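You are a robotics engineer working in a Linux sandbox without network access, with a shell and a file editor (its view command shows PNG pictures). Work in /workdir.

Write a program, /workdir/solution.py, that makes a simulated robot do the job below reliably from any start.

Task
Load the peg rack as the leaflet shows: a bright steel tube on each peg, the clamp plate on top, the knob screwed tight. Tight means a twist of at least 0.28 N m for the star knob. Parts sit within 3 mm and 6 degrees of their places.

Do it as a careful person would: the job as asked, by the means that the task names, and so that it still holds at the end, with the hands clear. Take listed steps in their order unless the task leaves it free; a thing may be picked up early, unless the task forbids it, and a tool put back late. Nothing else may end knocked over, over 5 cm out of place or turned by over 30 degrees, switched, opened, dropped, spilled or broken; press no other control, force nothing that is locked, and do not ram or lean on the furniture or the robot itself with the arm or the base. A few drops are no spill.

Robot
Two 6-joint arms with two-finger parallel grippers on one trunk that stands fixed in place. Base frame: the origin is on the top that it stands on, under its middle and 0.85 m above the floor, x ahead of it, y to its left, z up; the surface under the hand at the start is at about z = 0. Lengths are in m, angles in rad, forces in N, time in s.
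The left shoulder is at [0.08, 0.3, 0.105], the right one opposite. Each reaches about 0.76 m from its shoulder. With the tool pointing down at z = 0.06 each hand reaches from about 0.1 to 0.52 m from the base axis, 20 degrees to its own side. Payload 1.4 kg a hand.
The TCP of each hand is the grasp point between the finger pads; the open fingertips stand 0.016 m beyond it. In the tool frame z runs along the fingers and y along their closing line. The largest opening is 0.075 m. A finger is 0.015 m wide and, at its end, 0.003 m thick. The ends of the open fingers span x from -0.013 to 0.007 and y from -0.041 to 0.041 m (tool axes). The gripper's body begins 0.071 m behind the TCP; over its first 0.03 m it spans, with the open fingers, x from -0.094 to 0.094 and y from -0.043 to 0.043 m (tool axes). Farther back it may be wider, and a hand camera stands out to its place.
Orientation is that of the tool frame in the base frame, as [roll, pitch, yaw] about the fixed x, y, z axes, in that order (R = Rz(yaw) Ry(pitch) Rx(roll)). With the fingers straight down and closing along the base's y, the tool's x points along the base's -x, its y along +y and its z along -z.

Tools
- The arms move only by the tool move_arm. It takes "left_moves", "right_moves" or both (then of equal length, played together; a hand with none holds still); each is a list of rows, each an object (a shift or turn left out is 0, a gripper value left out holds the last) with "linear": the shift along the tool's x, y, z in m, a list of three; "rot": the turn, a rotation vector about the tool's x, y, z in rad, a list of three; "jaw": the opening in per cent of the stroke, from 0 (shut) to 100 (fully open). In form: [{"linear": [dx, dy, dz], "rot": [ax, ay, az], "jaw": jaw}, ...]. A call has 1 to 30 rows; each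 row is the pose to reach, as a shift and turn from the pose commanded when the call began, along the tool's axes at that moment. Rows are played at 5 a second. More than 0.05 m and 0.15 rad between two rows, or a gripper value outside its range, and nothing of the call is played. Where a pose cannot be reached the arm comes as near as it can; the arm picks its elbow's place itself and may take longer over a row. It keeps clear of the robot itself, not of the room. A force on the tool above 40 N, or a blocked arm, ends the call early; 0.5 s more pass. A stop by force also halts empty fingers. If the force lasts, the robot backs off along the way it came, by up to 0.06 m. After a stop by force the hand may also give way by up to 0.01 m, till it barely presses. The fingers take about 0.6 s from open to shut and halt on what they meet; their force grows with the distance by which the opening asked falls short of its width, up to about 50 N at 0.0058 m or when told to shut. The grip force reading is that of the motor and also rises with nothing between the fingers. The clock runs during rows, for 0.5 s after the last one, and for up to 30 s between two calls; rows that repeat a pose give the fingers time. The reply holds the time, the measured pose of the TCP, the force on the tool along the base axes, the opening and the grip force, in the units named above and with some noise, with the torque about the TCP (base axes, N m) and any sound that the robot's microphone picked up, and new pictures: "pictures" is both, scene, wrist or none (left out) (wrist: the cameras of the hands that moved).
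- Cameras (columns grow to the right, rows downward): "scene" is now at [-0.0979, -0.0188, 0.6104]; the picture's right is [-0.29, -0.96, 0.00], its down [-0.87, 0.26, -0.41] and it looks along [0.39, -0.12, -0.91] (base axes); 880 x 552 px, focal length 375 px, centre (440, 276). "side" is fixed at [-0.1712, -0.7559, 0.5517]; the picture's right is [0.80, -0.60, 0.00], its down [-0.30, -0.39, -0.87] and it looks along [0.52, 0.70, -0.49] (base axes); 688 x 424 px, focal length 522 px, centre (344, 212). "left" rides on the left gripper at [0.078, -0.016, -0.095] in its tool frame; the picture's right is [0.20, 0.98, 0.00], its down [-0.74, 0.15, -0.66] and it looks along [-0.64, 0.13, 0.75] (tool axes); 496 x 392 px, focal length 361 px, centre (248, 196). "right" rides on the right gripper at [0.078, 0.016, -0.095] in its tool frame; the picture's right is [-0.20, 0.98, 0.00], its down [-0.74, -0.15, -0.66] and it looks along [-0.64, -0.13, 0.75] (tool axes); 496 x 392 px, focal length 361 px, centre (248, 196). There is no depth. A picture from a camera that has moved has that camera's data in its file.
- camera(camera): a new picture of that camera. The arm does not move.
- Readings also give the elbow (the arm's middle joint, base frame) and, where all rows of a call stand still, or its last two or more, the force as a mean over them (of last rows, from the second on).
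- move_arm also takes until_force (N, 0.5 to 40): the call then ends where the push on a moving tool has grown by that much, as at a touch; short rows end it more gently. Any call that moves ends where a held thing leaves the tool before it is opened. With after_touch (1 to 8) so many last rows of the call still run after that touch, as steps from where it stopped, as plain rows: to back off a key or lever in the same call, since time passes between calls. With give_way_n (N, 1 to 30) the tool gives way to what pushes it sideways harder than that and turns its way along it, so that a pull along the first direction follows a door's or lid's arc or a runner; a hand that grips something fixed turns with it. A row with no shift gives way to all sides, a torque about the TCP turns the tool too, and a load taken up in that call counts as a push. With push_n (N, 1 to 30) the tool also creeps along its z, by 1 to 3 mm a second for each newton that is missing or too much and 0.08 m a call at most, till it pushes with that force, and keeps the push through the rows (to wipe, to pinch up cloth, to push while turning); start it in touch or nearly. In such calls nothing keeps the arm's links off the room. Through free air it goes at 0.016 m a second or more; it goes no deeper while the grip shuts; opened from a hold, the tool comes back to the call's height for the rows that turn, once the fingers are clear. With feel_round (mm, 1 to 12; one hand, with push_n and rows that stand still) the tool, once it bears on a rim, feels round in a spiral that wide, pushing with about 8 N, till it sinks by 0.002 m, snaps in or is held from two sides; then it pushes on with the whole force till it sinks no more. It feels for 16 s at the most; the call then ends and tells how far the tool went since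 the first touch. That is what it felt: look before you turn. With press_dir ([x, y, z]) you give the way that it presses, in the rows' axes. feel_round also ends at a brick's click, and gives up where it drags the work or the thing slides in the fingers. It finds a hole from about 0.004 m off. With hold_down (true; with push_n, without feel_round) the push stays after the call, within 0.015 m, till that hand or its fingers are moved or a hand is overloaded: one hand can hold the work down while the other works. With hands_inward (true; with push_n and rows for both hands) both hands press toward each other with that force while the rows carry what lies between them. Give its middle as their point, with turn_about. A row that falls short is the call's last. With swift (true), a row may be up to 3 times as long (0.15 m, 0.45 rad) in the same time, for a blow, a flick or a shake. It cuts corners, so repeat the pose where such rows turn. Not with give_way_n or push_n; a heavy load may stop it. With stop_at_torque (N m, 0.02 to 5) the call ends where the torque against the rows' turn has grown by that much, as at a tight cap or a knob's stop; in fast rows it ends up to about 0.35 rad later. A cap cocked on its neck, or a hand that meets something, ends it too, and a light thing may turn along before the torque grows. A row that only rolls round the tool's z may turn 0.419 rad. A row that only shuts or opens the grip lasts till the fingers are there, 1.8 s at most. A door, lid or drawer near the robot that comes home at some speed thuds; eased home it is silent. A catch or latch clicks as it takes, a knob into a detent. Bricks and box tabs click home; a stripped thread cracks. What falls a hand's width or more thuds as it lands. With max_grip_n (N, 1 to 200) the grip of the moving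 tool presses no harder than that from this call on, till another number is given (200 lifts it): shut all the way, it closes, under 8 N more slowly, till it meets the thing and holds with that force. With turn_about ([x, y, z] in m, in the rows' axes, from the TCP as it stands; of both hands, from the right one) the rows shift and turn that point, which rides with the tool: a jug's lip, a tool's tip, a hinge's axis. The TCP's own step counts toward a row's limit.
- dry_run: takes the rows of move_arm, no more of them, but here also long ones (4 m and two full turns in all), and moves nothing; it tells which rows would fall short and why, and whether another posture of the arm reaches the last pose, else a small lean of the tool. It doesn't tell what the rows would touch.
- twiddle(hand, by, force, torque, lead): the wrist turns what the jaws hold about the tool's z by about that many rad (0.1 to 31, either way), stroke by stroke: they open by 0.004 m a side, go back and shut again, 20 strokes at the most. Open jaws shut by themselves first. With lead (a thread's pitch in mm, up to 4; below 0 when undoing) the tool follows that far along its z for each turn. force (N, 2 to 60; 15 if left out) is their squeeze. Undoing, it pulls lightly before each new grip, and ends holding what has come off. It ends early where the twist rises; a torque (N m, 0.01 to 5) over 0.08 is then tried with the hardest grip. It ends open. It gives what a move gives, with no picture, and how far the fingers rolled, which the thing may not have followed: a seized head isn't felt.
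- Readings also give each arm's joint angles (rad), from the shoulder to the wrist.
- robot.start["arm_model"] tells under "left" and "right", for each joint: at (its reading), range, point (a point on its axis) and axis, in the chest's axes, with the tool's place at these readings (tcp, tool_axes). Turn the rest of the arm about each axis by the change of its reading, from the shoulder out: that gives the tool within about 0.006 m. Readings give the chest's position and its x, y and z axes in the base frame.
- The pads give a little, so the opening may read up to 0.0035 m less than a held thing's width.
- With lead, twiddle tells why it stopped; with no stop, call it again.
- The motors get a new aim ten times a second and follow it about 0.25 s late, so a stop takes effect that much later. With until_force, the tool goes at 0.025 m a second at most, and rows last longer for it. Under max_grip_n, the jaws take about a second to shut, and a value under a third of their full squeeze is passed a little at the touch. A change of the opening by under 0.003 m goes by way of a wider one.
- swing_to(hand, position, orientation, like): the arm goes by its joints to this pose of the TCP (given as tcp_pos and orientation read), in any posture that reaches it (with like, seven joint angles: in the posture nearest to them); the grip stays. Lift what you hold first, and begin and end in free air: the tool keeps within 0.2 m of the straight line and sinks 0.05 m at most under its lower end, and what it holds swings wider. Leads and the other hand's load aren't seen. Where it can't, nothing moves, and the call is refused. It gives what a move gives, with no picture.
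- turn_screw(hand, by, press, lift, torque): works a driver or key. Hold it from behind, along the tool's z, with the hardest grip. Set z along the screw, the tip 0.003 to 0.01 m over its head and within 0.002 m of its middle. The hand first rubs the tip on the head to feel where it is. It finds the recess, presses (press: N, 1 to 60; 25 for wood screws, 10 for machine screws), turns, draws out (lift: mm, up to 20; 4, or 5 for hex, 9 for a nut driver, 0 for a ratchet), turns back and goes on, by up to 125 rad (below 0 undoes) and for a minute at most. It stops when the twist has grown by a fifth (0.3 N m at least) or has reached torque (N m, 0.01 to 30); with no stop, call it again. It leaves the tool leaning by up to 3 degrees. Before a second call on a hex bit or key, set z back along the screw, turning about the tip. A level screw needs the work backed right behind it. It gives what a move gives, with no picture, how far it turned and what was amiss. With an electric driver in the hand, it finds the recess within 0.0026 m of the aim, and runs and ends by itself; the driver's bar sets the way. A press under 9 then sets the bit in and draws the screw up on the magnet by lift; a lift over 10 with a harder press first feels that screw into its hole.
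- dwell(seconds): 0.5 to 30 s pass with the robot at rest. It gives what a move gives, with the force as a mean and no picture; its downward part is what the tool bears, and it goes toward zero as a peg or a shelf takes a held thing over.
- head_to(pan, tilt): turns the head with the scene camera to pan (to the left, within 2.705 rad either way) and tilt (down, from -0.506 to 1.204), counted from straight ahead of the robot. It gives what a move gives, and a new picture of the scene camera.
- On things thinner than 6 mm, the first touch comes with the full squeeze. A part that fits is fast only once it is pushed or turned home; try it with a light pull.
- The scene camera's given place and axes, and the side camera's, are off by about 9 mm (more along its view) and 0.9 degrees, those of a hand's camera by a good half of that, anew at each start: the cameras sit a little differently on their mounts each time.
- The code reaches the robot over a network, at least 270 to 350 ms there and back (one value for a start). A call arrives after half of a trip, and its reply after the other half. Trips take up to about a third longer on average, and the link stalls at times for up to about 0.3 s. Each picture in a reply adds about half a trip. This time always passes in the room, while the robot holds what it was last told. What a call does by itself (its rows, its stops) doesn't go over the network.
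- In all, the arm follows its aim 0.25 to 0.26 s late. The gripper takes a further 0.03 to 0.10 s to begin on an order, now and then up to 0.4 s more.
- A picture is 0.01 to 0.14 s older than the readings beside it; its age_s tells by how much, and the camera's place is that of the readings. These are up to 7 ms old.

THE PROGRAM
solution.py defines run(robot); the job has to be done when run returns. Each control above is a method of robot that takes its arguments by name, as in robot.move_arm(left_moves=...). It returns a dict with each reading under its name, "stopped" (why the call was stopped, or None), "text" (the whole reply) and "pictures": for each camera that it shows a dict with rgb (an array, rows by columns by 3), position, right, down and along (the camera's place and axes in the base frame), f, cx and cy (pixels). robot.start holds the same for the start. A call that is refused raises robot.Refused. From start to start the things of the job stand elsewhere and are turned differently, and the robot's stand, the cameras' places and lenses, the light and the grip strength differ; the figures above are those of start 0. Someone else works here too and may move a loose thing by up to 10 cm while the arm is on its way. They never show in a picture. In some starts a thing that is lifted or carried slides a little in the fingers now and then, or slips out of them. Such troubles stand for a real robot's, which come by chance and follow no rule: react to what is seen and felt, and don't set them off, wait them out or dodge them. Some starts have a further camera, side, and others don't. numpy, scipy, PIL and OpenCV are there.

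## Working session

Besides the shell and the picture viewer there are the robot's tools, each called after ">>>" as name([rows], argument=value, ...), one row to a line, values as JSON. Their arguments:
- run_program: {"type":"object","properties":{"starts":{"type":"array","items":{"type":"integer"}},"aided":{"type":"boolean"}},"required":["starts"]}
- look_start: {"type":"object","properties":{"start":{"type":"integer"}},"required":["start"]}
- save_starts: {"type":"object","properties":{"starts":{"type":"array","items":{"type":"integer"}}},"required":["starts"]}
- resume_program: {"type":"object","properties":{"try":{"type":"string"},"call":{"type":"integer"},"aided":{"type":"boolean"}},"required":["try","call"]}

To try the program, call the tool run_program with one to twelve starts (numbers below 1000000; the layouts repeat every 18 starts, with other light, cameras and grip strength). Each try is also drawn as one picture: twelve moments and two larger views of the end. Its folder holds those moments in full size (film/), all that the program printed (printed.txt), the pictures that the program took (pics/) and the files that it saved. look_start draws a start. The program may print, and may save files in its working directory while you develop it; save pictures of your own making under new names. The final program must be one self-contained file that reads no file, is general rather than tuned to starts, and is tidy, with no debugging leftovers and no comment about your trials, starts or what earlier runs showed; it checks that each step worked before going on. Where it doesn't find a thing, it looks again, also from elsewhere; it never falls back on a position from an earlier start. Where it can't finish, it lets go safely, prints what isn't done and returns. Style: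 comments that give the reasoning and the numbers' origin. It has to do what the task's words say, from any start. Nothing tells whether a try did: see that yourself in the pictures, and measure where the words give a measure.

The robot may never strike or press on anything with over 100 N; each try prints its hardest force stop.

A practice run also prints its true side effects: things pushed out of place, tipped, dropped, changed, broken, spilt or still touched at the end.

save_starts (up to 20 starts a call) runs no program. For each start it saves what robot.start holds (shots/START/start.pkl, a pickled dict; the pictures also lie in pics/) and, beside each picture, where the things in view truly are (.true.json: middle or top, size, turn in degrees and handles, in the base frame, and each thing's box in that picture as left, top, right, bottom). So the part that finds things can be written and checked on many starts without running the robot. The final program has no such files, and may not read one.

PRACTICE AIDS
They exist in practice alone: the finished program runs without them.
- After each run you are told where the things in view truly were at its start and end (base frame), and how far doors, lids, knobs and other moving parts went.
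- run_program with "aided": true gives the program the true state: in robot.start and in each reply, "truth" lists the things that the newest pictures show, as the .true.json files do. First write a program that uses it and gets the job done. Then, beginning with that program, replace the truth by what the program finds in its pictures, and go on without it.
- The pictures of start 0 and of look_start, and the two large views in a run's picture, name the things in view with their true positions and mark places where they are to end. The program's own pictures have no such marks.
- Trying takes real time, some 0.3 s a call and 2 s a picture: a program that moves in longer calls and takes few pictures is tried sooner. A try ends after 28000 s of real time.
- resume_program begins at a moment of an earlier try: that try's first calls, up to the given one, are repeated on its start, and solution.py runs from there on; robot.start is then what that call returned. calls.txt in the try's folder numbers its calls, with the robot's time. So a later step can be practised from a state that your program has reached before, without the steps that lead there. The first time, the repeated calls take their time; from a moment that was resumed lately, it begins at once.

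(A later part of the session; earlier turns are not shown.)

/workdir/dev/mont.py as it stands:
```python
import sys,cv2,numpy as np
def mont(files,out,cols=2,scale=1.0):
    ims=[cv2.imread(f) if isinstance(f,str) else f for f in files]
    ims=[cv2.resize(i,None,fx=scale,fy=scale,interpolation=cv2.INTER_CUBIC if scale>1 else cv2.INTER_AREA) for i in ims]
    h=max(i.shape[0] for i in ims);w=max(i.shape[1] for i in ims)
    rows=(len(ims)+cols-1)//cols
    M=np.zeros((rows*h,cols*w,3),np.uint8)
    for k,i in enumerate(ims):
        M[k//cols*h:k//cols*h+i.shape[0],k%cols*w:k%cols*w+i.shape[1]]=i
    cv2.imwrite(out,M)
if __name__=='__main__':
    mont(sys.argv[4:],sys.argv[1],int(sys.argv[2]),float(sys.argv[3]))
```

```bash
cd /workdir && cat src/e_arm.py src/f_plan.py
```

```text
# ----------------------------------------------------------------------------------- the arms

# Link lengths and joint ranges are those of robot.start["arm_model"], in the plane of the arm:
# turn, shoulder, elbow, wrist pitch, wrist yaw, roll.
UPPER_ARM, FOREARM, WRIST, TCP = 0.264, (-0.06, 0.245), 0.074, (0.044, 0.0, 0.166)
SHOULDER = (0.02, 0.0, 0.105)
LOWEST = np.array([-2.58, -1.535, 0.035, -1.535, -1.535, -2.059])
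HIGHEST = np.array([2.58, 2.059, 3.054, 1.535, 1.535, 2.059])
PARK = np.array([0, -0.85, 0.95, 0.6, 0, 0])          # folded back, out of the head camera's way
# By how much friction makes each joint trail its command, measured by driving it to and fro.
DRAG = np.array([8, 14, 17, 20, 12, 11]) * 1e-3
STROKE = 0.075
# Corners of a finger's outline: x, distance outward from its gripping face, z (tool axes).
FINGER_BACK = np.array([(5.8, 2.6, 15.6), (5.7, 7.6, -11.8), (5.8, 20.9, -43.9)]) * MM
FINGER_FACE = np.array([(4.8, 0, 15.6), (-7.1, -0.3, 13.5), (-41.9, 1.6, -25.1)]) * MM


def links(q):
    """Frames of forearm, wrist and tool over the arm's foot, for joint angles or a stack of them."""
    q = np.moveaxis(q, -1, 0)
    forearm = turn(Z, q[0]) @ shift(*SHOULDER) @ turn(Y, q[1]) @ shift(z=UPPER_ARM) @ turn(Y, q[2])
    wrist = forearm @ shift(FOREARM[0], 0, FOREARM[1]) @ turn(Y, q[3]) @ shift(z=WRIST)
    return forearm, wrist, wrist @ turn(X, q[4]) @ turn(Z, q[5]) @ shift(*TCP)


def angles_for(T):
    """The joint angles that put the tool at T over the arm's foot; NaN where it is out of reach."""
    centre = T[..., :3, 3] - T[..., :3, :3] @ TCP
    swivel = np.arctan2(centre[..., Y], centre[..., X])
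    M = turn(Z, -swivel) @ T
    pitch = np.arctan2(M[..., X, Z], M[..., Z, Z]) % (2 * np.pi)
    out = np.hypot(centre[..., X], centre[..., Y]) - SHOULDER[X] - WRIST * np.sin(pitch)
    up = centre[..., Z] - SHOULDER[Z] - WRIST * np.cos(pitch)
    length = np.hypot(*FOREARM)
    cosine = (out ** 2 + up ** 2 - UPPER_ARM ** 2 - length ** 2) / (2 * UPPER_ARM * length)
    bend = np.arccos(np.where(abs(cosine) < 0.99, cosine, np.nan))
    shoulder = np.arctan2(out, up) - np.arctan2(length * np.sin(bend), UPPER_ARM + length * cosine)
    elbow = bend - np.arctan2(*FOREARM)
    return np.stack([swivel, shoulder, elbow, pitch - shoulder - elbow,
                     -np.arcsin(np.clip(M[..., Y, Z], -1, 1)), np.arctan2(M[..., Y, X], M[..., Y, Y])], -1)


def finger_shape(gap):
    shape = Shape()
    for side in (-1, 1):
        back, face = ((corners + [0, gap / 2, 0]) * [1, side, 1] for corners in (FINGER_BACK, FINGER_FACE))
        for a, b, outward, count in ((*back[:2], side, 14), (*back[1:], side, 24),
                                     (*face[:2], -side, 6), (*face[1:], -side, 24)):
            for point in np.linspace(a, b, 2 * count + 1)[1::2]:
                shape.marks = np.vstack([shape.marks, [*point, *(b - a), 0, outward, 0, 0, DARK]])
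    return shape


def hand_balls(gap):
    """Balls (x, y, z, radius) that fill the hand, from pictures of it; the fingers are wedges."""
    finger = [(x, radius, z, radius) for z, radius, xs in (
        (14.5, 1.5, (-6, 0, 5)), (5, 2.5, (-13, -4, 4)), (-3, 3, (-19, -8, 3)), (-12, 4, (-26, -12, 2)),
        (-25, 6.5, (-36, -18, 0)), (-40, 10, (-52, -28, -4)), (-60, 14, (-78, -54, -30, -6))) for x in xs]
    finger = np.array(finger) * MM + [0, gap / 2, 0, 0]
    rail = [(x, y, -90, 22) for x in (-76, -44, -12) for y in (-28, 0, 28)]
    motor = [(-44, 0, z, 36) for z in (-120, -150, -185)]
    camera = [(88, -18, -106, 24), (88, 18, -106, 24), (45, 0, -125, 20), (10, 0, -135, 20)]
    return np.r_[finger, finger * [1, -1, 1, 1], np.array(rail + motor + camera) * MM]


WRIST_BALLS = np.array([(-62, 0, 0, 45), (0, 0, -74, 48)]) * MM
FOREARM_BALLS = np.array([(-60, 0, 175, 42), (-60, 0, 105, 42), (-25, 0, 20, 60)]) * MM


class Arm:
    """One arm with its hand camera. Joint angles q are always those that the motors read."""

    def __init__(self, robot, hand):
        self.robot, self.hand, self.side = robot, hand, 1 if hand == "left" else -1
        self.note(robot.start)
        self.command, self.offset, self.way = self.q.copy(), np.zeros(6), np.zeros(6)
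        self.foot = shift(0.06, 0.3 * self.side)
        # Errors of the foot's pose and of the joints' zeros. The foot's also take up what the
        # head camera got wrong, as that sets the frame in which the things are known.
        self.error = np.zeros(12)
        self.doubt = spread([0.012, 0.012, 0.005], [0.015, 0.015, 0.02], [0.015, 0.01, 0.012, 0.03, 0.04, 0.05])
        self.views = 0
        tool = pose(robot.start[hand + "_tcp_pos"],
                    Rotation.from_euler("xyz", robot.start[hand + "_orientation"]).as_matrix())
        self.mount = inv(tool) @ View(robot.start["pictures"][hand]).pose
        self.mount_doubt = spread([0.004, 0.004, 0.006], [0.005] * 3)

    def note(self, reply):
        joints, flip = reply[self.hand + "_joint angles"], -self.side   # the left arm is mirrored
        self.q = np.array([flip * joints[0], joints[1], joints[3], joints[4],
                           flip * (joints[5] - np.pi / 2), flip * joints[6]])
        self.gap, self.reply = reply[self.hand + "_finger_gap"], reply

    def tool(self, q=None, error=None):
        """The true pose of the tool, as well as it is known."""
        error = self.error if error is None else error
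        return self.foot @ nudge(error) @ links((self.q if q is None else q) + error[6:])[2]

    def solve(self, T, margin=0.02):
        """The joint angles for true tool poses; NaN where a joint would come too near its stop."""
        q = angles_for(inv(self.foot @ nudge(self.error)) @ T) - self.error[6:]
        return np.where(((q > LOWEST + margin) & (q < HIGHEST - margin)).all(-1, keepdims=True), q, np.nan)

    def balls(self, q, gap, load=np.zeros((0, 4))):
        """Middles and radii of the balls that fill arm, hand and load at these joint angles."""
        groups = FOREARM_BALLS, WRIST_BALLS, np.r_[hand_balls(gap), load]
        foot = self.foot @ nudge(self.error)
        middles = [apply(foot @ frame, group[:, :3]) for frame, group in zip(links(q + self.error[6:]), groups)]
        return np.concatenate(middles, -2), np.concatenate(groups)[:, 3]

    # Seeing

    def view(self):
        """The picture of the last reply, posed by the calibration and with the fingers masked."""
        view = View(self.reply["pictures"][self.hand])
        if self.gap > 0.07 and self.views < 3:
            self.find_mount(view)
        hulls = []
        for side in (-1, 1):
            (tip, knee, root), face = FINGER_BACK, FINGER_FACE
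            middle = [knee, knee * [1, 0, 1], (-0.029, 0, knee[Z])]
            for corners in ([tip, *face[:2]], [root, (0.006, 0.03, -0.075), (0.006, 0, -0.075), (-0.066, 0, -0.055)]):
                corners = (np.array(corners + middle) + [0, self.gap / 2, 0]) * [1, side, 1]
                hulls.append(view.pixels(apply(inv(self.mount), corners)))
        view.hide(view.cover(hulls, 3))
        view.pose = self.tool() @ self.mount
        return view

    def find_mount(self, view):
        """Measures how the camera sits on the hand, from where it sees the open fingers."""
        shapes, best = [finger_shape(self.gap)], 0.6
        starts = [(x, y, 0, 0, 0, 0) for x in (-0.005, 0, 0.005) for y in (-0.005, 0, 0.005)]
        fits = [view.fit(shapes, lambda x: [inv(self.mount @ nudge(x))], self.mount_doubt, start,
                         (10, 6, 4, 3, 2, 1.5, 1, 1)) for start in starts]
        x, doubt, _, share = max(fits, key=lambda fit: fit[2][0])
        if share[0] > best:
            self.mount, self.mount_doubt = self.mount @ nudge(x), doubt + self.mount_doubt / 10

    def camera_doubt(self):
        """How the camera's pose follows from the errors, and the covariance that they give it."""
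        camera = self.tool() @ self.mount
        J = np.array([change(camera, self.tool(error=self.error + step) @ self.mount)
                      for step in 1e-5 * np.eye(12)]).T / 1e-5
        # What the twelve errors don't explain, the links' sag above all, drifts from pose to pose.
        doubt = self.doubt + spread([0.0005] * 3, [0.0] * 3, [0.001, 0.001, 0.002, 0.003, 0.002, 0.002])
        return J, doubt

    def learn(self, J, doubt, seen, covariance):
        """A Kalman step: a picture has put the camera at this nudge from where it was thought."""
        prior = J @ doubt @ J.T
        gain = doubt @ J.T @ inv(prior)
        self.error = self.error + gain @ seen
        self.doubt = doubt - gain @ (prior - covariance) @ gain.T
        self.views += 1

    # Moving

    def move(self, path=(), gap=None, rest=1, touching=False, look=False):
        """Plays joint angles, one row each, and then rests so many rows.

        Each joint is commanded past its goal by its drag, in the way that it is going, and by
        the offset with which it last came to rest.
        """
        commands, last = [self.command], self.q
        for q in path:
            going = abs(q - last) > 1e-3
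            self.way, last = np.where(going, np.sign(q - last), self.way), np.where(going, q, last)
            command = np.clip(q + self.offset + DRAG * self.way, LOWEST, HIGHEST)
            steps = int(stride(np.array([commands[-1], command]), 0.046, 0.138)[0]) + 1
            commands += list(np.linspace(commands[-1], command, steps + 1)[1:])
        commands = commands[1:] + commands[-1:] * rest
        for first in range(0, len(commands), 30):
            chunk, start = commands[first:first + 30], links(self.command)[2]
            rows = [{"linear": step[:3].tolist(), "rot": step[3:].tolist()}
                    for step in (change(start, T) for T in links(np.array(chunk))[2])]
            if gap is not None:
                for row in rows:
                    row["jaw"] = float(np.clip(100 * gap / STROKE, 0, 100))
            pictures = "wrist" if look and first + 30 >= len(commands) else "none"
            self.note(self.robot.move_arm(**{self.hand + "_moves": rows}, pictures=pictures))
            self.command = chunk[-1]
            if self.reply["stopped"]:
                reason = self.reply["stopped"]
                self.take_over()
                raise Setback(f"the {self.hand} arm was stopped: {reason}")
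        if len(path) and not touching:
            self.offset = np.clip(self.command - self.q - DRAG * self.way, -0.04, 0.04)

    def take_over(self):
        """Rows count from the commanded pose, which isn't told after a stop or the robot's own
        routines. So the arm is sent to where it stands, which makes that pose known again."""
        self.command, self.way = np.clip(self.q + self.offset, LOWEST, HIGHEST), np.zeros(6)
        T = self.foot @ links(self.command)[2]
        self.note(self.robot.swing_to(hand=self.hand, position=T[:3, 3].tolist(),
                                      orientation=Rotation.from_matrix(T[:3, :3]).as_euler("xyz").tolist()))

    def line(self, goal, step=0.008):
        """Joint angles along the straight line from where the tool is to the pose goal."""
        start = self.tool()
        way = change(start, goal)
        count = int(max(norm(way[:3]) / step, norm(way[3:]) / (5 * step))) + 1
        path = self.solve(np.array([start @ nudge(way * k / count) for k in range(1, count + 1)]), -0.02)
        if np.isnan(path).any():
            raise Setback(f"the {self.hand} arm cannot follow a straight line")
        return path

    def settle(self, goal, within, tries=4, **options):
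        """Goes to a pose close by and corrects till it is so near."""
        for _ in range(tries):
            self.move(self.line(goal), **options)
            miss = change(goal, self.tool())
            if norm(miss[:2]) < within and abs(miss[Z]) < 2 * within and norm(miss[3:]) < 0.015:
                break


def stride(path, length, angle):
    """The steps of a joint path, in units of so much way or turn of the tool, whichever is more."""
    T = links(path)[2]
    steps = inv(T[:-1]) @ T[1:]
    turned = np.arccos(np.clip((np.trace(steps, axis1=1, axis2=2) - 2) / 2, -1, 1))
    return np.maximum(norm(steps[:, :3, 3], axis=1) / length, turned / angle)


# ----------------------------------------------------------------------------------- planning

# The robot's own mast and the feet of its arms.
TRUNK = Thing(Kind("trunk", None, [(0, 0, 58, 0, 45), (0, 0, 25, 0, 700),
                                    (60, 300, 62, 0, 150), (60, -300, 62, 0, 150)]), np.eye(4))
SPINS = np.arange(36) * np.pi / 18
APPROACH = 0.05     # the hand looks at a part from this far back along its fingers
LIFT = 0.04


def clearances(bench, middles, radii, ignore=()):
    """How far sets of balls stay from the ground, from each known thing and, last, from clutter."""
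    near = abs((middles[..., :2] - bench.board[:2, 3]) @ bench.board[:2, :2]) - BOARD_HALF
    board = np.maximum(near.max(-1), middles[..., Z] - BOARD_TOP)
    gaps = [np.minimum(middles[..., Z], board)]
    for thing in [TRUNK, bench.rack] + bench.mounted + bench.loose:
        if not any(thing is other for other in ignore):
            local, gap = apply(inv(thing.T), middles), np.inf
            for x, y, radius, low, high in thing.kind.bulk:
                out = np.hypot(local[..., X] - x, local[..., Y] - y) - radius
                up = abs(local[..., Z] - (low + high) / 2) - (high - low) / 2
                gap = np.minimum(gap, np.hypot(np.maximum(out, 0), np.maximum(up, 0))
                                 + np.minimum(np.maximum(out, up), 0))
            gaps.append(gap)
    cells = np.moveaxis((middles - CELLS[0, 0, 0]) / CELL, -1, 0)
    gaps.append(map_coordinates(bench.distance, cells, order=1, mode="nearest"))
    return np.stack([(gap - radii).min(-1) for gap in gaps], -1)


def crowding(gaps, margin):
    """A cost that is 0 with the margin kept and 1 at a touch, and grows fast beyond."""
    return (np.maximum(1 - gaps / margin, 0) ** 2 + 200 * np.maximum(-gaps, 0)).sum(-1)


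def posture_cost(bench, arm, poses, gap, ignore=()):
    """The cost of passing through tool poses (last axis), and the joint angles for them.

    Clutter is known from one side only and so too large: it costs, but doesn't forbid.
    """
    q = arm.solve(poses, 0.035)
    cost = np.full(q.shape[:-2], np.inf)
    able = ~np.isnan(q).any((-1, -2))
    if able.any():
        gaps = clearances(bench, *arm.balls(q[able], gap), ignore).min(-2)
        room = np.minimum(q[able] - LOWEST, HIGHEST - q[able]).min(-2)
        cramped = (np.maximum(1 - room / 0.2, 0) ** 2).sum(-1)
        cost[able] = np.where(gaps[:, :-1].min(-1) > 0, crowding(gaps, 0.012) + 0.5 * cramped, np.inf)
    return cost, q


def load_balls(kind, held):
    """Balls that fill a part held at this pose in the tool's frame."""
    balls = []
    for x, y, radius, low, high in kind.bulk:
        size = min(radius, max((high - low) / 2, 0.012))
        ring = around(12) * (radius - size) if radius - size > 0.004 else np.zeros((1, 2))
        heights = np.linspace(low + size / 2, high - size / 2, int((high - low) / 0.02) + 1)
        balls += [(x + u, y + v, z, size * 1.1) for u, v in ring for z in heights]
    balls = np.array(balls)
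    return np.c_[apply(held, balls[:, :3]), balls[:, 3]]


def route(bench, arm, goal, gap, load=np.zeros((0, 4))):
    """A smooth joint path to goal that keeps clear of everything, timed as rows.

    It is a Bezier curve whose inner points are found by sampling round the best so far.
    """
    random = np.random.default_rng(0)

    def curves(inner, count):
        t = np.linspace(0, 1, count)[:, None]
        ends = np.broadcast_to([arm.q, goal], inner.shape[:-2] + (2, 6))
        points = np.concatenate([ends[..., :1, :], inner, ends[..., 1:, :]], -2)
        return ([1, 4, 6, 4, 1] * t ** np.arange(5) * (1 - t) ** np.arange(4, -1, -1)) @ points

    def costs(inner):
        middles, radii = arm.balls(curves(inner, 24), gap, load)
        gaps = clearances(bench, middles, radii)
        # Next to the ends the hand is among things by design; from there it must win room.
        way = norm(np.diff(middles[:, :, [5, 3, 0]], axis=1), axis=-1).max(-1)
        margin = 0.025 if arm.views > 1 else 0.045
        crowd = crowding(gaps, margin)
        return (way * (1 + 8 * (crowd[:, 1:] + crowd[:, :-1]))).sum(1), gaps[:, 1:-1, :-1].min((1, 2))

    straight = np.linspace(arm.q, goal, 5)[1:4]
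    inner = straight - np.linspace(0, 1.5, 7)[:, None, None] * [0, 0.35, 0, 0.2, 0, 0]   # ever higher arcs
    scatter = np.array([0.15, 0.15, 0.15, 0.2, 0.1, 0.15])
    for attempt in range(8):
        cost, least = costs(np.clip(inner, LOWEST + 0.03, HIGHEST - 0.03, out=inner))
        order = np.argsort(cost)
        best, clear = inner[order[0]], least[order[0]]
        if attempt > 1 and clear > 0.01:
            break
        leaders = inner[order[:4]]
        inner = np.r_[leaders, np.repeat(leaders, 7, 0) + scatter * 0.8 ** attempt * random.normal(size=(28, 3, 6))]
    log('route',arm.hand,attempt,round(clear,4),round(cost.min(),2))  #D
    if clear < -0.003:
        raise Setback(f"no clear way for the {arm.hand} arm")
    path = curves(best, 80)
    # 0.16 m/s at the most, easing in and out over the first and last rows.
    way = np.r_[0, np.cumsum(stride(path, 0.032, 0.11) + 1e-6)]
    speed = np.ones(int(way[-1]) + 4)
    speed[[0, -1]], speed[[1, -2]] = 0.3, 0.65
    marks = np.cumsum(speed) / speed.sum() * way[-1]
    return np.stack([np.interp(marks, way, joint) for joint in path.T], -1)


def grips(kind):
    """The tool's poses in a part's frame, for each tilt about the line on which the fingers close."""
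    tilts = np.radians(kind.tilts)
    # A tilted finger crosses the part aslant, so it takes hold farther from the end.
    return tilts, shift(z=kind.grip - kind.slant * abs(tilts)) @ turn(Y, tilts) @ DOWN @ shift(z=-kind.beyond)


def pick_options(bench, arm, thing):
    """Cost, joint angles over the part, and the part's frame for each (end, tilt, spin) of a grip."""
    kind, T = thing.kind, thing.T
    if kind is not PLATE:   # spin 0 closes the fingers level
        T = T @ turn(Z, np.arctan2(T[Z, Y], T[Z, X]) if abs(T[Z, Z]) < 0.95 else 0)
    ends = [T, T @ DOWN] if kind is TUBE and T[Z, Z] < 0.5 else [T]
    frames = np.array(ends)[:, None, None] @ turn(Z, SPINS)
    tools = frames @ grips(kind)[1][:, None]
    poses = np.stack([tools, tools @ shift(z=-APPROACH / 2), shift(z=LIFT) @ tools, tools @ shift(z=-APPROACH)], -3)
    poses[(tools[..., Z, Z] > -0.5) | (abs(tools[..., Z, Y]) > 0.3)] = np.nan
    cost, q = posture_cost(bench, arm, poses, kind.width + 0.012)
    return cost + 0.3 * (1 + tools[..., Z, Z]) + 2 * tools[..., Z, Y] ** 2, q[..., -1, :], frames[:, 0]


def place_options(bench, arm, thing, slot):
    """Cost and joint angles over the slot for each (tilt, spin) with which the part can go there."""
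    tilts, held = grips(thing.kind)
    tools = slot.T @ turn(Z, SPINS) @ held[:, None]
    poses = np.stack([shift(z=height) @ tools for height in (0, slot.hover / 2, slot.hover)], -3)
    poses[(tools[..., Z, Z] > -0.5) | (slot.plumb & (tilts != 0))[:, None]] = np.nan
    cost, q = posture_cost(bench, arm, poses, thing.kind.width + 0.008)
    return cost + 0.6 * (1 + tools[..., Z, Z]), q[..., -1, :]


class Slot:
    """Where a part is to go. Lowered from hover, it first meets something at entry (heights over T)."""

    def __init__(self, T, entry=0.0, hover=0.04, turns=36, plumb=False, cost=0.0):
        self.T, self.entry, self.hover, self.plumb, self.cost = T, entry, hover, plumb, cost
        self.turns = turns   # in how many of the SPINS the part fits


class Plan:
    """The cheapest way for an arm to take a thing to a slot."""

    def __init__(self, arm, thing, slot, picks, places, near=None):
        (pick_cost, pick_q, frames), (place_cost, place_q) = picks, places
        spins = np.arange(len(SPINS))
        fits = (spins[:, None] - spins) % (len(SPINS) // slot.turns) == 0
        travel = abs(pick_q[..., None, :] - place_q[:, None]).sum(-1)
        cost = pick_cost[..., None] + place_cost[:, None] + 0.03 * travel + np.where(fits, slot.cost, np.inf)
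        if near is not None:
            cost = cost + 1.5 * abs(pick_q - near).sum(-1)[..., None]
        cost = np.where(np.isnan(cost), np.inf, cost)
        end, tilt, spin, last = np.unravel_index(cost.argmin(), cost.shape)
        self.arm, self.thing, self.slot, self.cost = arm, thing, slot, cost.min()
        self.frame, self.grip = frames[end, spin], grips(thing.kind)[1][tilt]
        self.over_part, self.over_slot = pick_q[end, tilt, spin], place_q[tilt, last]
        self.info = (round(float(self.cost),2),round(float(pick_cost[end,tilt,spin]),2),round(float(place_cost[tilt,last]),2),thing.kind.tilts[tilt])  #D


def best_plan(bench, arms, things, slots, near=None):
    plans = []
    for arm in arms:
        picks = [(thing, pick_options(bench, arm, thing)) for thing in things]
        picks = [pick for pick in picks if np.isfinite(pick[1][0]).any()]
        for slot in slots if picks else ():
            places = place_options(bench, arm, picks[0][0], slot)
            plans += [Plan(arm, thing, slot, options, places, near) for thing, options in picks]
    return min((plan for plan in plans if np.isfinite(plan.cost)), key=lambda plan: plan.cost, default=None)
```

```bash
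cd /workdir && cat src/g_job.py dev/dbg.py dev/build.sh
```

```text
# ------------------------------------------------------------------------------------ the job

PLATE_FOOT = DISC_TOP + TUBE.height - 0.010   # the plugs under its pads reach 10 mm into the tubes
KNOB_FOOT = PLATE_FOOT + PLATE.height


class Job:
    def __init__(self, robot):
        self.robot, self.bench = robot, Bench()
        self.arms = [Arm(robot, "left"), Arm(robot, "right")]
        self.head_mount = np.eye(4)
        self.filled = set()
        self.plate_on = self.knob_on = self.tight = False

    # Looking over the bench

    def park(self, arm):
        if abs(arm.q - PARK).max() > 0.1:
            arm.move(route(self.bench, arm, PARK, arm.gap), rest=0)

    def begin(self):
        """Raises both hands straight out of whatever they hang over, folds the arms back, and
        finds the kit."""
        for arm in self.arms:
            raised = arm.q - [0, 0.35, 0, 0.2, 0, 0]
            arm.move(np.r_[np.linspace(arm.q, raised, 7), np.linspace(raised, PARK, 18)], STROKE, rest=0)
            arm.take_over()
        pan = self.robot.start["head pan, tilt"][0]
        for turned in (0, -0.4, 0.4, -0.8, 0.8):
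            view = self.head_view(pan + turned)
            mount = self.bench.find_kit(view)
            if mount is not None:
                self.head_mount = mount
                return
        raise Setback("the rack was not found")

    def head_view(self, pan):
        view = View(self.robot.head_to(pan=float(pan), tilt=1.05)["pictures"]["scene"])
        view.pose = view.pose @ self.head_mount
        return view

    def survey(self):
        """Looks where the loose parts and everything else stand now."""
        bench = self.bench
        for arm in self.arms:
            self.park(arm)
        view = self.head_view(np.arctan2(bench.rack.place[Y], bench.rack.place[X] + 0.15))
        bench.loose = []
        for thing in [bench.rack] + bench.mounted:
            view.hide(view.silhouette(thing, 1))

        def wanted(places):
            away = abs(places - bench.rack.place)
            return within_reach(places) & (away[:, X] < 0.28) & (away[:, Y] < 0.6)

        for kind, count in ((KNOB, not self.knob_on), (PLATE, not self.plate_on), (TUBE, 6 - len(self.filled))):
            bench.loose += bench.search(view, kind, count, wanted) if count else []
        if AIDED: bench.loose = from_truth(self)  #D
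        log('survey',[(t.kind.name[:2],t.place.round(3),round(t.T[2,2],1)) for t in bench.loose])  #D
        bench.map_clutter(view)

    # Looking at the rack with a hand camera

    def sight(self, arm, kind=None, held=None):
        """Fits the rack with what is on it, and the part in the hand, to the arm's last picture.

        Calibrates the arm by it and returns the part's pose in the tool's frame.
        """
        view, things = arm.view(), [self.bench.rack] + self.bench.mounted
        J, doubt = arm.camera_doubt()
        prior = np.zeros((12, 12))
        prior[:6, :6] = J @ doubt @ J.T
        # A part can slide and pivot between the flat fingers, but hardly move across them.
        prior[6:, 6:] = spread(0.004, 0.001, 0.004, 0.01, 0.08, 0.2)
        shapes = [thing.kind.shape for thing in things] + ([kind.shape] if kind else [])

        def gripped(x):
            return shift(*held[:3, 3]) @ nudge(np.r_[x[:5], 0]) @ shift(*-held[:3, 3]) @ held @ turn(Z, x[5])

        def poses(x):
            back = inv(view.pose @ nudge(x))
            return [back @ thing.T for thing in things] + ([inv(arm.mount) @ gripped(x[6:])] if kind else [])

        start = np.zeros(12)
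        if arm.views < 2:
            slid, _ = view.slide(view.edges(shapes[:len(things)], poses(start)), 75, 3)
            start[3:5] = slid[1] / view.focal, -slid[0] / view.focal
        x, covariance, count, share = view.fit(shapes, poses, prior, start, (8, 6, 4, 3, 2, 1.5, 1, 1))
        log('sight',arm.hand,'x',(x*1000).round(1),'n',count.astype(int),share.round(2))  #D
        shot('sight',view,shapes,poses(x),(arm.mount,arm.gap,arm.q,things,kind and kind.name,held))  #D
        if count[:len(things)].sum() < 80 or share[:len(things)].max() < 0.45:
            raise Setback(f"the {arm.hand} camera does not make out the rack")
        arm.learn(J, doubt, x[:6], covariance[:6, :6])
        if kind:
            if share[-1] < 0.4:
                raise Setback(f"the {kind.name} does not sit in the fingers as it should")
            return gripped(x[6:])

    def viewpoint(self, arm, target, roll, distance):
        """Joint angles, with about this roll, from which the hand camera sees target from high up."""
        turned = turn(Z, SPINS[::2, None, None]) @ turn(Y, np.radians([-45, -30, -15, 0, 15, 30, 45]))[:, None] @ DOWN
        aim = apply(arm.mount, np.array([0, -0.2, 1]) * distance * np.array([[1], [1.2], [1.45]]))
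        poses = shift(*target) @ turned @ shift(*-aim.T)
        cost, q = posture_cost(self.bench, arm, poses[..., None, :, :], STROKE)
        q = q[..., 0, :]
        cost = cost + 0.5 * abs(q[..., 5] - roll) + 0.5 * abs(q[..., 4]) + [0, 0.3, 0.7]
        cost = np.where((poses[..., Z, 3] > 0.185) & np.isfinite(cost), cost, np.inf)
        return q.reshape(-1, 6)[cost.argmin()] if np.isfinite(cost.min()) else None

    def calibrate(self, arm):
        """Three views of the rack, with the hand rolled differently, tell the errors apart."""
        for roll in (0, 1.3 * arm.side, -1.3 * arm.side)[arm.views:]:
            q = self.viewpoint(arm, self.bench.rack.place + [0, 0, 0.03], roll, 0.22)
            if q is None:
                raise Setback(f"the {arm.hand} hand cannot get a view of the rack")
            arm.move(route(self.bench, arm, q, STROKE), STROKE, rest=2, look=True)
            self.sight(arm)

    # Taking a part

    def find_again(self, arm, thing):
        """Measures the thing, and what stands round it, in the hand camera's picture."""
        bench, view, found = self.bench, arm.view(), None
        for other in [bench.rack] + bench.mounted:
            view.hide(view.silhouette(other, 1))
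        near = [other for other in bench.loose if norm(other.place - thing.place) < 0.08]
        for other in sorted(near, key=lambda other: norm(other.place - view.pose[:3, 3])):
            seed = view.project(other.place[None])
            if view.shows(seed)[0] or other is thing:
                seen = bench.pick_out(view, bench.spot(view, other.kind, seed, 36, 2), 1, 2, 0.003)
                log('again',other is thing,[(round(s.score,2),((s.place-other.place)*1000).round(1),s.T[:3,2].round(2)) for s in seen])  #D
                if other is thing: shot('again',view,[s.kind.shape for s in seen],[inv(view.pose)@s.T for s in seen],(arm.mount,arm.gap,arm.q,thing,bench.board))  #D
                if seen and seen[0].score > 0.4:
                    other.T, found = seen[0].T, found or other is thing
        if not found:
            bench.loose.remove(thing)
            raise Setback(f"the {thing.kind.name} is not where it was seen")

    def take(self, plan):
        """Picks the plan's part up. Returns the plan as it was adapted, and the part's pose in the hand."""
        bench, arm, thing, kind = self.bench, plan.arm, plan.thing, plan.thing.kind
        gap = kind.width + 0.012
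        for _ in range(3):
            arm.move(route(bench, arm, plan.over_part, gap), gap, rest=2, look=True)
            self.find_again(arm, thing)
            plan = best_plan(bench, [arm], [thing], [plan.slot], arm.q)
            if plan is None:
                raise Setback(f"the {kind.name} cannot be gripped as it lies")
            tool = plan.frame @ plan.grip
            way = change(arm.tool(), tool @ shift(z=-APPROACH))
            log('replan',plan.info,(way*1000).round())  #D
            if norm(way[:3]) < 0.02 and norm(way[3:]) < 0.25:
                break
        else:
            raise Setback(f"the {kind.name} does not stay where it is")
        gaps = kind.width + np.array([0.008, 0.012, 0.018, 0.026])
        poses = tool @ shift(z=[0, -0.02])
        gap = gaps[np.argmin([posture_cost(bench, arm, poses, gap)[0] for gap in gaps])]
        arm.settle(tool @ shift(z=-0.03), 0.0015, gap=gap)
        log('pre',gap,(change(tool,arm.tool())*1000).round(1))  #D
        arm.settle(tool, 0.002, 2)
        log('at',(change(tool,arm.tool())*1000).round(1))  #D
        arm.move(gap=0, rest=2)
        log('grip',arm.gap,arm.reply[arm.hand+'_gripper_force'],(change(tool,arm.tool())*1000).round(1))  #D
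        if not -0.006 < arm.gap - kind.width < 0.004:
            arm.move(gap=gap, rest=2)
            arm.move(arm.line(tool @ shift(z=-APPROACH)), touching=True)
            raise Setback(f"the fingers missed the {kind.name}")
        # Shutting has centred the part and squared it to the fingers; it keeps its spin.
        held = inv(arm.tool()) @ plan.frame
        held = turn(X, np.arctan(held[Y, Z] / held[Z, Z]) * abs(held[Z, Z])) @ held
        held[Y, 3] = 0
        if kind is KNOB:
            held = held @ inv(plan.frame) @ thing.T
        bench.loose.remove(thing)
        arm.move(arm.line(shift(z=LIFT) @ tool, 0.012), rest=0)
        return plan, held

    # Putting it down

    def put(self, plan, held, on_rack):
        """Carries the held part to the slot and lowers it there. Returns the part's pose."""
        bench, arm, slot, kind = self.bench, plan.arm, plan.slot, plan.thing.kind
        arm.move(route(bench, arm, plan.over_slot, arm.gap, load_balls(kind, held)), rest=2, look=on_rack)

        def tool_at(height, aside=(0, 0)):
            now = inv(slot.T) @ arm.tool() @ held
            spin = np.arctan2(now[Y, X] - now[X, Y], now[X, X] + now[Y, Y])
            if kind is PLATE and on_rack:
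                spin = np.round((spin - lead) / (np.pi / 3)) * np.pi / 3 + lead
            return shift(*aside, height) @ slot.T @ turn(Z, spin) @ inv(held)

        def height():
            return (arm.tool() @ held)[Z, 3] - slot.T[Z, 3]

        lead = 0
        if kind is PLATE:
            back = inv(plan.frame) @ plan.thing.T
            held = held @ back
        for attempt in range(5):
            if on_rack:
                held = self.sight(arm, kind, held)
                arm.settle(tool_at(slot.entry + 0.004), 0.001, 2, look=True)
                held = self.sight(arm, kind, held)
            top = tool_at(slot.entry + 0.003)
            arm.settle(top, 0.0007 if on_rack else 0.002)
            log('over',(change(top,arm.tool())*1000).round(1))  #D
            offset = arm.offset
            for depth in ([slot.entry - 0.008] if slot.entry > 0.008 else []) + [-0.003]:
                arm.move(arm.line(shift(z=depth - slot.entry - 0.003) @ top, 0.004), touching=True)
                log('down',depth,round(height(),4),(change(top,arm.tool())*1000).round(1),arm.reply[arm.hand+'_ft_force'])  #D
                if height() > depth + 0.005:
                    break
            if height() < (0.004 if kind is not KNOB else 0.002) or not on_rack:
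                return arm.tool() @ held
            arm.move(arm.line(tool_at(slot.hover)), rest=2, look=True)
        raise Setback(f"the {kind.name} does not go on")

    def release(self, arm, kind, height):
        arm.move(gap=kind.width + 0.008, rest=3)
        arm.move(arm.line(shift(z=height) @ arm.tool()), rest=1, look=True)

    def spare_slots(self, thing):
        """Free places on the ground, near the rack, where a part can be stood up or handed over."""
        bench, kind = self.bench, thing.kind
        spots = bench.rack.place + np.mgrid[-0.12:0.121:0.02, -0.26:0.261:0.02, 0:1].reshape(3, -1).T
        radius = kind.bulk[:, 2].max()
        levels = bench.level(spots[:, None, :2] + around(8) * (radius + 0.008))
        spots[:, Z] = levels[:, 0]
        middles = spots[:, None] + [0, 0, 0.02]
        room = clearances(bench, middles, np.array([radius]), [thing])[:, 1:].min(1)
        cost = np.where((np.ptp(levels, axis=1) == 0) & (room > 0.012),
                        20 * np.maximum(0.05 - room, 0) + norm(spots - bench.rack.place, axis=1), np.inf)
        slots = []
        while len(slots) < 8 and np.isfinite(cost.min()):
            spot = spots[cost.argmin()]
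            slots.append(Slot(shift(*spot) @ shift(z=kind.height / 2), cost=cost.min()))
            cost[norm(spots - spot, axis=1) < 0.055] = np.inf
        return slots

    def relay(self, things, slots):
        """A plan that stands one of the things where a hand can take it on to one of the slots."""
        bench, plans = self.bench, []
        for thing in things:
            spares = self.spare_slots(thing)
            bench.loose.remove(thing)
            for spare in spares:
                bench.loose.append(Thing(thing.kind, spare.T))
                onward = best_plan(bench, self.arms, bench.loose[-1:], slots)
                spare.cost += onward.cost if onward else np.inf
                bench.loose.pop()
            bench.loose.append(thing)
            plans.append(best_plan(bench, self.arms, [thing], spares))
        return min(filter(None, plans), key=lambda plan: plan.cost, default=None)

    def open_slots(self):
        """The kind of part that the leaflet asks for next, and where it may go."""
        rack = self.bench.rack.T
        if len(self.filled) < 6:
            entry = PEG_TOP - DISC_TOP
            return TUBE, {k: Slot(rack @ shift(*peg * MM, DISC_TOP + TUBE.height / 2), entry, entry + 0.012)
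                          for k, peg in enumerate(PEGS) if k not in self.filled}
        if not self.plate_on:
            entry = STUD_TOP - PLATE_FOOT - 0.008
            return PLATE, {0: Slot(rack @ shift(z=PLATE_FOOT + PLATE.height / 2), entry, entry + 0.012, turns=6)}
        return KNOB, {0: Slot(rack @ shift(z=STUD_TOP + KNOB.height / 2 - 0.002), 0.002, 0.009, plumb=True)}

    def round(self):
        """Looks over the bench and brings one part to the rack, or nearer to it."""
        bench = self.bench
        self.survey()
        kind, slots = self.open_slots()
        things = [thing for thing in bench.loose if thing.kind is kind]
        if not things:
            raise Setback(f"no {kind.name} was found")
        plan = best_plan(bench, self.arms, things, list(slots.values()))
        if plan is None or plan.cost > 3:
            plan = min(filter(None, [plan, self.relay(things[:2], list(slots.values())[:2])]),
                       key=lambda plan: plan.cost, default=None)
        if plan is None:
            raise Setback(f"no hand can bring the {kind.name} to the rack")
        arm, key = plan.arm, next((k for k, slot in slots.items() if slot is plan.slot), None)
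        log('PLAN',kind.name,arm.hand,plan.thing.place.round(3),'->',key,plan.slot.T[:3,3].round(3),plan.info,plan.over_part.round(2),plan.over_slot.round(2))  #D
        self.calibrate(arm)
        plan, held = self.take(plan)
        T = self.put(plan, held, key is not None)
        if kind is KNOB and key is not None:
            return self.screw(arm)
        self.release(arm, kind, plan.slot.hover)
        if key is None:
            bench.loose.append(Thing(kind, T))
            return
        bench.mounted.append(Thing(kind, plan.slot.T))
        self.sight(arm)
        if kind is TUBE:
            self.filled.add(key)
        else:
            self.plate_on = True

    def screw(self, arm):
        self.knob_on = True
        for k in range(4):
            reply = self.robot.twiddle(hand=arm.hand, by=25, force=20, torque=0.5, lead=1.5)
            arm.note(reply)
            log('twiddle',reply['text'].split('time_s')[0],reply['stopped'],[l for l in reply['text'].split('\n') if ':' not in l[:30]],arm.tool()[:3,3],arm.q,arm.gap)  #D
            if 'twist' in reply['text']:
                break
        self.tight = True
        arm.take_over()
        arm.move(arm.line(shift(z=0.02) @ arm.tool()), STROKE, look=True)
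        self.park(arm)


def run(robot):
    job = Job(robot)
    job.begin()
    setbacks = 0
    while not job.tight and setbacks < 3:
        try:
            job.round()
        except Setback as setback:
            log('SETBACK',setback)  #D
            setbacks += 1
            if any(arm.gap < 0.046 and arm.reply[arm.hand + "_gripper_force"] > 20 and arm.gap > 0.01 for arm in job.arms):
                break


import pickle, time, traceback
np.set_printoptions(precision=3, suppress=True, linewidth=200, legacy='1.25')
AIDED = False
_S = dict(n=0, t=0, truth=None, calls=0, shots=[])
def log(*a):
    with open('log.txt', 'a') as f: print(f"{_S['calls']:3d} {_S['t']:5.0f}", *a, file=f)
def shot(name, view, shapes, poses, extra=None):
    k = 2; im = cv2.resize(np.clip(view.image[..., ::-1], 0, 255).astype(np.uint8), None, fx=k, fy=k, interpolation=cv2.INTER_CUBIC)
    if shapes:
        free = view.free; view.free = np.ones_like(free) if name != 'sight' else free
        e = view.edges(shapes, poses); view.free = free
        if len(e.cues):
            off, w = view.match(e, 1)
            for p, g in zip(e.pixels, (w > .2) & (abs(off) < 1)): cv2.circle(im, tuple(((p + .5) * k - .5).round().astype(int).tolist()), 1, (0, 255, 255) if g else (0, 0, 255), -1)
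    cv2.imwrite(f"d{_S['calls']:03d}_{name}.jpg", im, [1, 88])
    def plain(o):
        if isinstance(o, Thing): return (o.kind.name, o.T)
        if isinstance(o, (list, tuple)): return [plain(i) for i in o]
        return o
    _S['shots'].append(dict(name=name, call=_S['calls'], pic=_S['pic'], pose=view.pose, poses=poses, extra=plain(extra), truth=_S['truth']))
def from_truth(job):
    b = job.bench; out = []; K = {'bright tube': TUBE, 'clamp plate': PLATE, 'star knob': KNOB}
    rk = [t for t in _S['truth'] if t['name'] == 'peg rack']
    r = b.rack.place[:2]; true = np.array(rk[0]['centre'][:2]) if rk else np.array([round((r[0] - .025) / .05) * .05 + .025, round((r[1] - .02) / .05) * .05 + .02])
    a = (np.arctan2(b.board[1, 0], b.board[0, 0]) % np.pi) - np.pi / 2
    for t in _S['truth']:
        if t['name'] in K and norm(np.array(t['centre'][:2]) - true) > .07:
            k = K[t['name']]; T = shift(*r) @ turn(Z, a) @ shift(*-true) @ shift(*t['centre'])
            mine = [m for m in b.loose if m.kind is k and norm(m.place - T[:3, 3]) < .012]
            if mine and (k is not TUBE or t['tilt'] > 20): out.append(mine[0]); continue
            if k is TUBE: T = T @ turn(Z, np.radians(t['yaw'] + 90)) @ turn(Y, np.radians(t['tilt']) * (t['tilt'] < 150))
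            else: T = T @ turn(Z, np.radians(t['yaw'])) @ turn(X, np.radians(t['tilt']))
            out.append(Thing(k, T))
    return out
class _Proxy:
    def __init__(s, robot): s.r = robot; s.start = robot.start; s.Refused = robot.Refused; s.trail = []
    def __getattr__(s, name):
        def call(**kw):
            r = getattr(s.r, name)(**kw); _S['calls'] += 1; _S['t'] = r.get('time_s', _S['t'])
            if r.get('pictures'): _S['truth'] = r.get('truth'); _S['pic'] = list(r['pictures'].values())[0]
            if name == 'head_to': _S['shots'].append(dict(name='head', call=_S['calls'], pic=_S['pic'], truth=_S['truth']))
            s.trail.append((name, kw, {k: v for k, v in r.items() if k != 'pictures'}))
            heard = [l for l in r['text'].split('\n') if any(w in l.lower() for w in ('sound', 'heard', 'thud', 'short', 'microphone'))]
            if r.get('stopped') or heard: log('REPLY', name, r.get('stopped'), heard)
            return r
        return call
_run = run
def run(robot):
    global AIDED
    AIDED = bool(robot.start.get('truth')) and USE_TRUTH
    p = _Proxy(robot); t = time.process_time()
    try: _run(p)
    except Exception: log(traceback.format_exc()); print(traceback.format_exc()[-400:])
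    finally:
        log('cpu', round(time.process_time() - t))
        pickle.dump(_S['shots'], open('shots.pkl', 'wb')); pickle.dump(p.trail, open('trail.pkl', 'wb'))
        L = open('log.txt').read().split('\n'); print('setbacks:', [l[l.index('SETBACK') + 8:][:70] for l in L if 'SETBACK' in l])
#!/bin/bash
cd /workdir
if [ "$1" = final ]; then cat src/[a-z]_*.py | grep -v '  #D$' > solution.py
else (cat src/[a-z]_*.py dev/dbg.py; echo "USE_TRUTH = ${1:-False}") > solution.py; fi
python3 -m py_compile solution.py && wc -l solution.py
```

```bash
cd /workdir && ls runs | tail -5; dev/build.sh True; ls shots/0 shots/0/pics; cat start0/pics/000_scene.true.json 2>/dev/null | head -50
```

```text
004_start9
005_start4
005_start7
006_start4
006_start9
1419 solution.py
shots/0:
pics
start.pkl

shots/0/pics:
000_left.json
000_left.png
000_left.true.json
000_right.json
000_right.png
000_right.true.json
000_scene.json
000_scene.png
000_scene.true.json
000_side.json
000_side.png
000_side.true.json
```

View /workdir/start0/pics/000_scene.png

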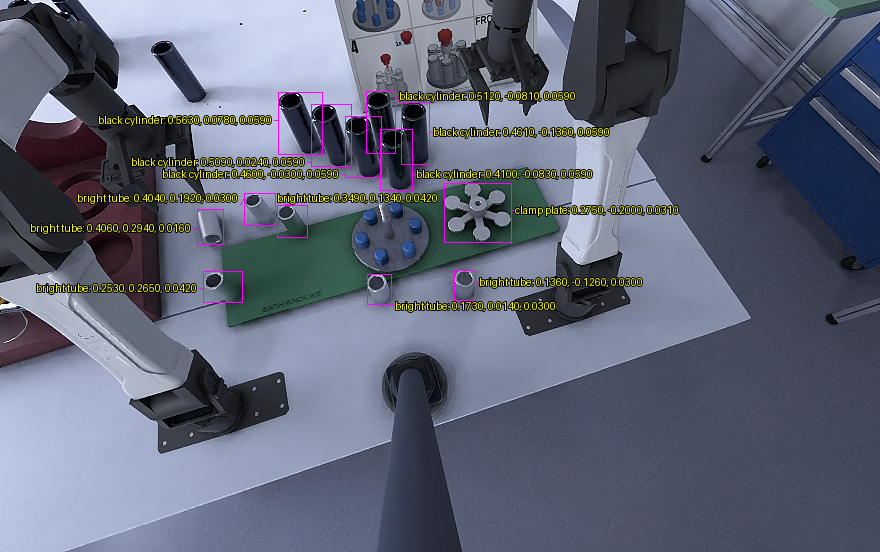

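>>> run_program(starts=[12], aided=true)

```text
start 12: the program ran to its end; ended at 98 s after 23 calls; force stops 0; side effects: bath tube is still touched; picture: runs/008_start12/film.png
truly, at the start (base frame, m): bright tube middle [0.373, 0.038, 0.03], turned 58.0 degrees; bright tube middle [0.165, 0.02, 0.03], turned 149.0 degrees; bright tube middle [0.198, 0.227, 0.03], turned 161.0 degrees; bright tube middle [0.335, 0.224, 0.03], turned -168.0 degrees; bright tube middle [0.178, 0.136, 0.03], turned 38.0 degrees; bright tube middle [0.407, 0.097, 0.03], turned -102.0 degrees; clamp plate middle [0.216, -0.333, 0.031], turned 33.0 degrees; star knob middle [0.239, -0.501, 0.016], turned -69.0 degrees; black cylinder middle [0.461, -0.236, 0.059], turned 58.0 degrees; loose back film margin middle [0.423, 0.401, 0.169], turned to -0.0 degrees (shut -100.0, open 100.0); black cylinder middle [0.41, -0.183, 0.059], turned 21.0 degrees; black cylinder middle [0.512, -0.181, 0.059], turned 95.0 degrees; wooden dowel middle [0.323, 0.44, 0.049], turned -55.0 degrees; emergency stop button middle [0.287, 0.436, 0.145], slid to 0.0 (shut 0.0, open 0.005); black cylinder middle [0.46, -0.13, 0.059], turned -16.0 degrees; teach pendant middle [0.379, 0.522, 0.101], turned -90.0 degrees
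truly, at the end (base frame, m): bright tube middle [0.373, 0.038, 0.03], turned 58.0 degrees; bright tube middle [0.277, -0.061, 0.1], turned 139.0 degrees; bright tube middle [0.198, 0.227, 0.03], turned 161.0 degrees; bright tube middle [0.335, 0.224, 0.03], turned -168.0 degrees; bright tube middle [0.178, 0.136, 0.03], turned 38.0 degrees; bright tube middle [0.407, 0.097, 0.03], turned -102.0 degrees; clamp plate middle [0.216, -0.333, 0.031], turned 33.0 degrees; star knob middle [0.239, -0.501, 0.016], turned -69.0 degrees; peg rack middle [0.275, -0.13, 0.069], turned -90.0 degrees; green kit board middle [0.275, -0.13, 0.006], turned -90.0 degrees; black cylinder middle [0.41, -0.183, 0.059], turned 21.0 degrees; black cylinder middle [0.46, -0.13, 0.059], turned -16.0 degrees; black cylinder middle [0.509, -0.076, 0.059], turned -53.0 degrees; black cylinder middle [0.461, -0.236, 0.059], turned 58.0 degrees; black cylinder middle [0.512, -0.181, 0.059], turned 95.0 degrees; black cylinder middle [0.563, -0.022, 0.059], turned -90.0 degrees
truly, parts that move: loose back film margin turns from -100 (shut) to 100 (open) degrees: -0 at the start, -0 to -0 on the way, -0 at the end; emergency stop button slides from 0 (shut) to 5 (open) mm: 0 at the start, 0 to 0 on the way, 0 at the end
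setbacks: ['the right camera does not make out the rack']
```

```bash
cd /workdir/runs/008_start12 && cat log.txt && ls && cat calls.txt | cut -c1-150
```

```text
  6    18 survey [('tu', array([0.372, 0.039, 0.03 ]), 1.0), ('tu', array([0.164, 0.022, 0.03 ]), 1.0), ('tu', array([0.197, 0.228, 0.03 ]), 1.0), ('tu', array([0.334, 0.225, 0.03 ]), 1.0), ('tu', array([0.177, 0.138, 0.03 ]), 1.0), ('tu', array([0.406, 0.098, 0.03 ]), 1.0), ('cl', array([ 0.213, -0.331,  0.032]), 1.0), ('st', array([ 0.24 , -0.504,  0.018]), 0.5)]
  6    18 PLAN tube right [0.164 0.022 0.03 ] -> 0 [ 0.273 -0.079  0.052] (0.27, 0.25, 0.0, 0) [ 1.36  0.36  1.49  1.29 -0.   -0.89] [ 0.91  0.24  1.61  1.29 -0.   -0.83]
  6    18 route right 2 0.055 1.95
  8    46 sight right x [-4.2 17.1  3.1 53.2 13.2 24.4  0.   0.   0.   0.   0.   0. ] n [334] [0.92]
  8    46 route right 2 0.048 1.15
 10    58 sight right x [ -5.6   9.9   8.1 -17.1  16.6   7.7   0.    0.    0.    0.    0.    0. ] n [327] [0.93]
 10    58 route right 2 0.0255 0.88
 12    70 sight right x [-0.2  0.6 -0.7 -4.1 -2.5 -0.7  0.   0.   0.   0.   0.   0. ] n [350] [0.96]
 12    70 route right 2 0.0178 1.18
 14    81 again True [(0.7, array([ -5.9, -10.3,  -8.3]), array([0., 0., 1.]))]
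 14    81 replan (0.97, 0.52, 0.01, 0) [ 14.  -6. -12.  43.  46. 141.]
 18    87 pre 0.056999999999999995 [  4.8   4.7 -28.1 -13.7  19.3   7.7]
 20    90 at [  4.3   4.6   2.9 -15.8  24.2   0.6]
 21    92 grip 0.0309 55.9 [  4.8   4.4   2.8 -12.9  27.    5.6]
 22    94 route right 5 0.0131 0.49
 23    98 sight right x [  0.1  -0.2  -0.    0.2   0.1   0.3   0.9   1.2   0.1  21.3 -18.   -0. ] n [19 65] [0.12 0.81]
 23    98 SETBACK the right camera does not make out the rack
 23    98 cpu 24
calls.txt
d008_sight.jpg
d010_sight.jpg
d012_sight.jpg
d014_again.jpg
d023_sight.jpg
film
film.png
log.txt
pics
printed.txt
shots.pkl
solution.py
trail.pkl
1 6.1 s move_arm
2 7.1 s swing_to
3 13.2 s move_arm
4 14.3 s swing_to
5 15.7 s head_to
6 17.9 s head_to
7 43.7 s move_arm
8 45.7 s move_arm
9 54.0 s move_arm
10 58.1 s move_arm
11 66.4 s move_arm
12 70.3 s move_arm
13 78.2 s move_arm
14 81.0 s move_arm
15 83.5 s move_arm
16 84.7 s move_arm
17 85.9 s move_arm
18 87.2 s move_arm
19 89.0 s move_arm
20 90.2 s move_arm
21 91.8 s move_arm
22 93.5 s move_arm
23 97.7 s move_arm
```

```bash
cd /workdir && rm -f v/m.png && python3 dev/mont.py v/m.png 3 0.6 runs/008_start12/d0*.jpg
```

```text
(no output)
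```

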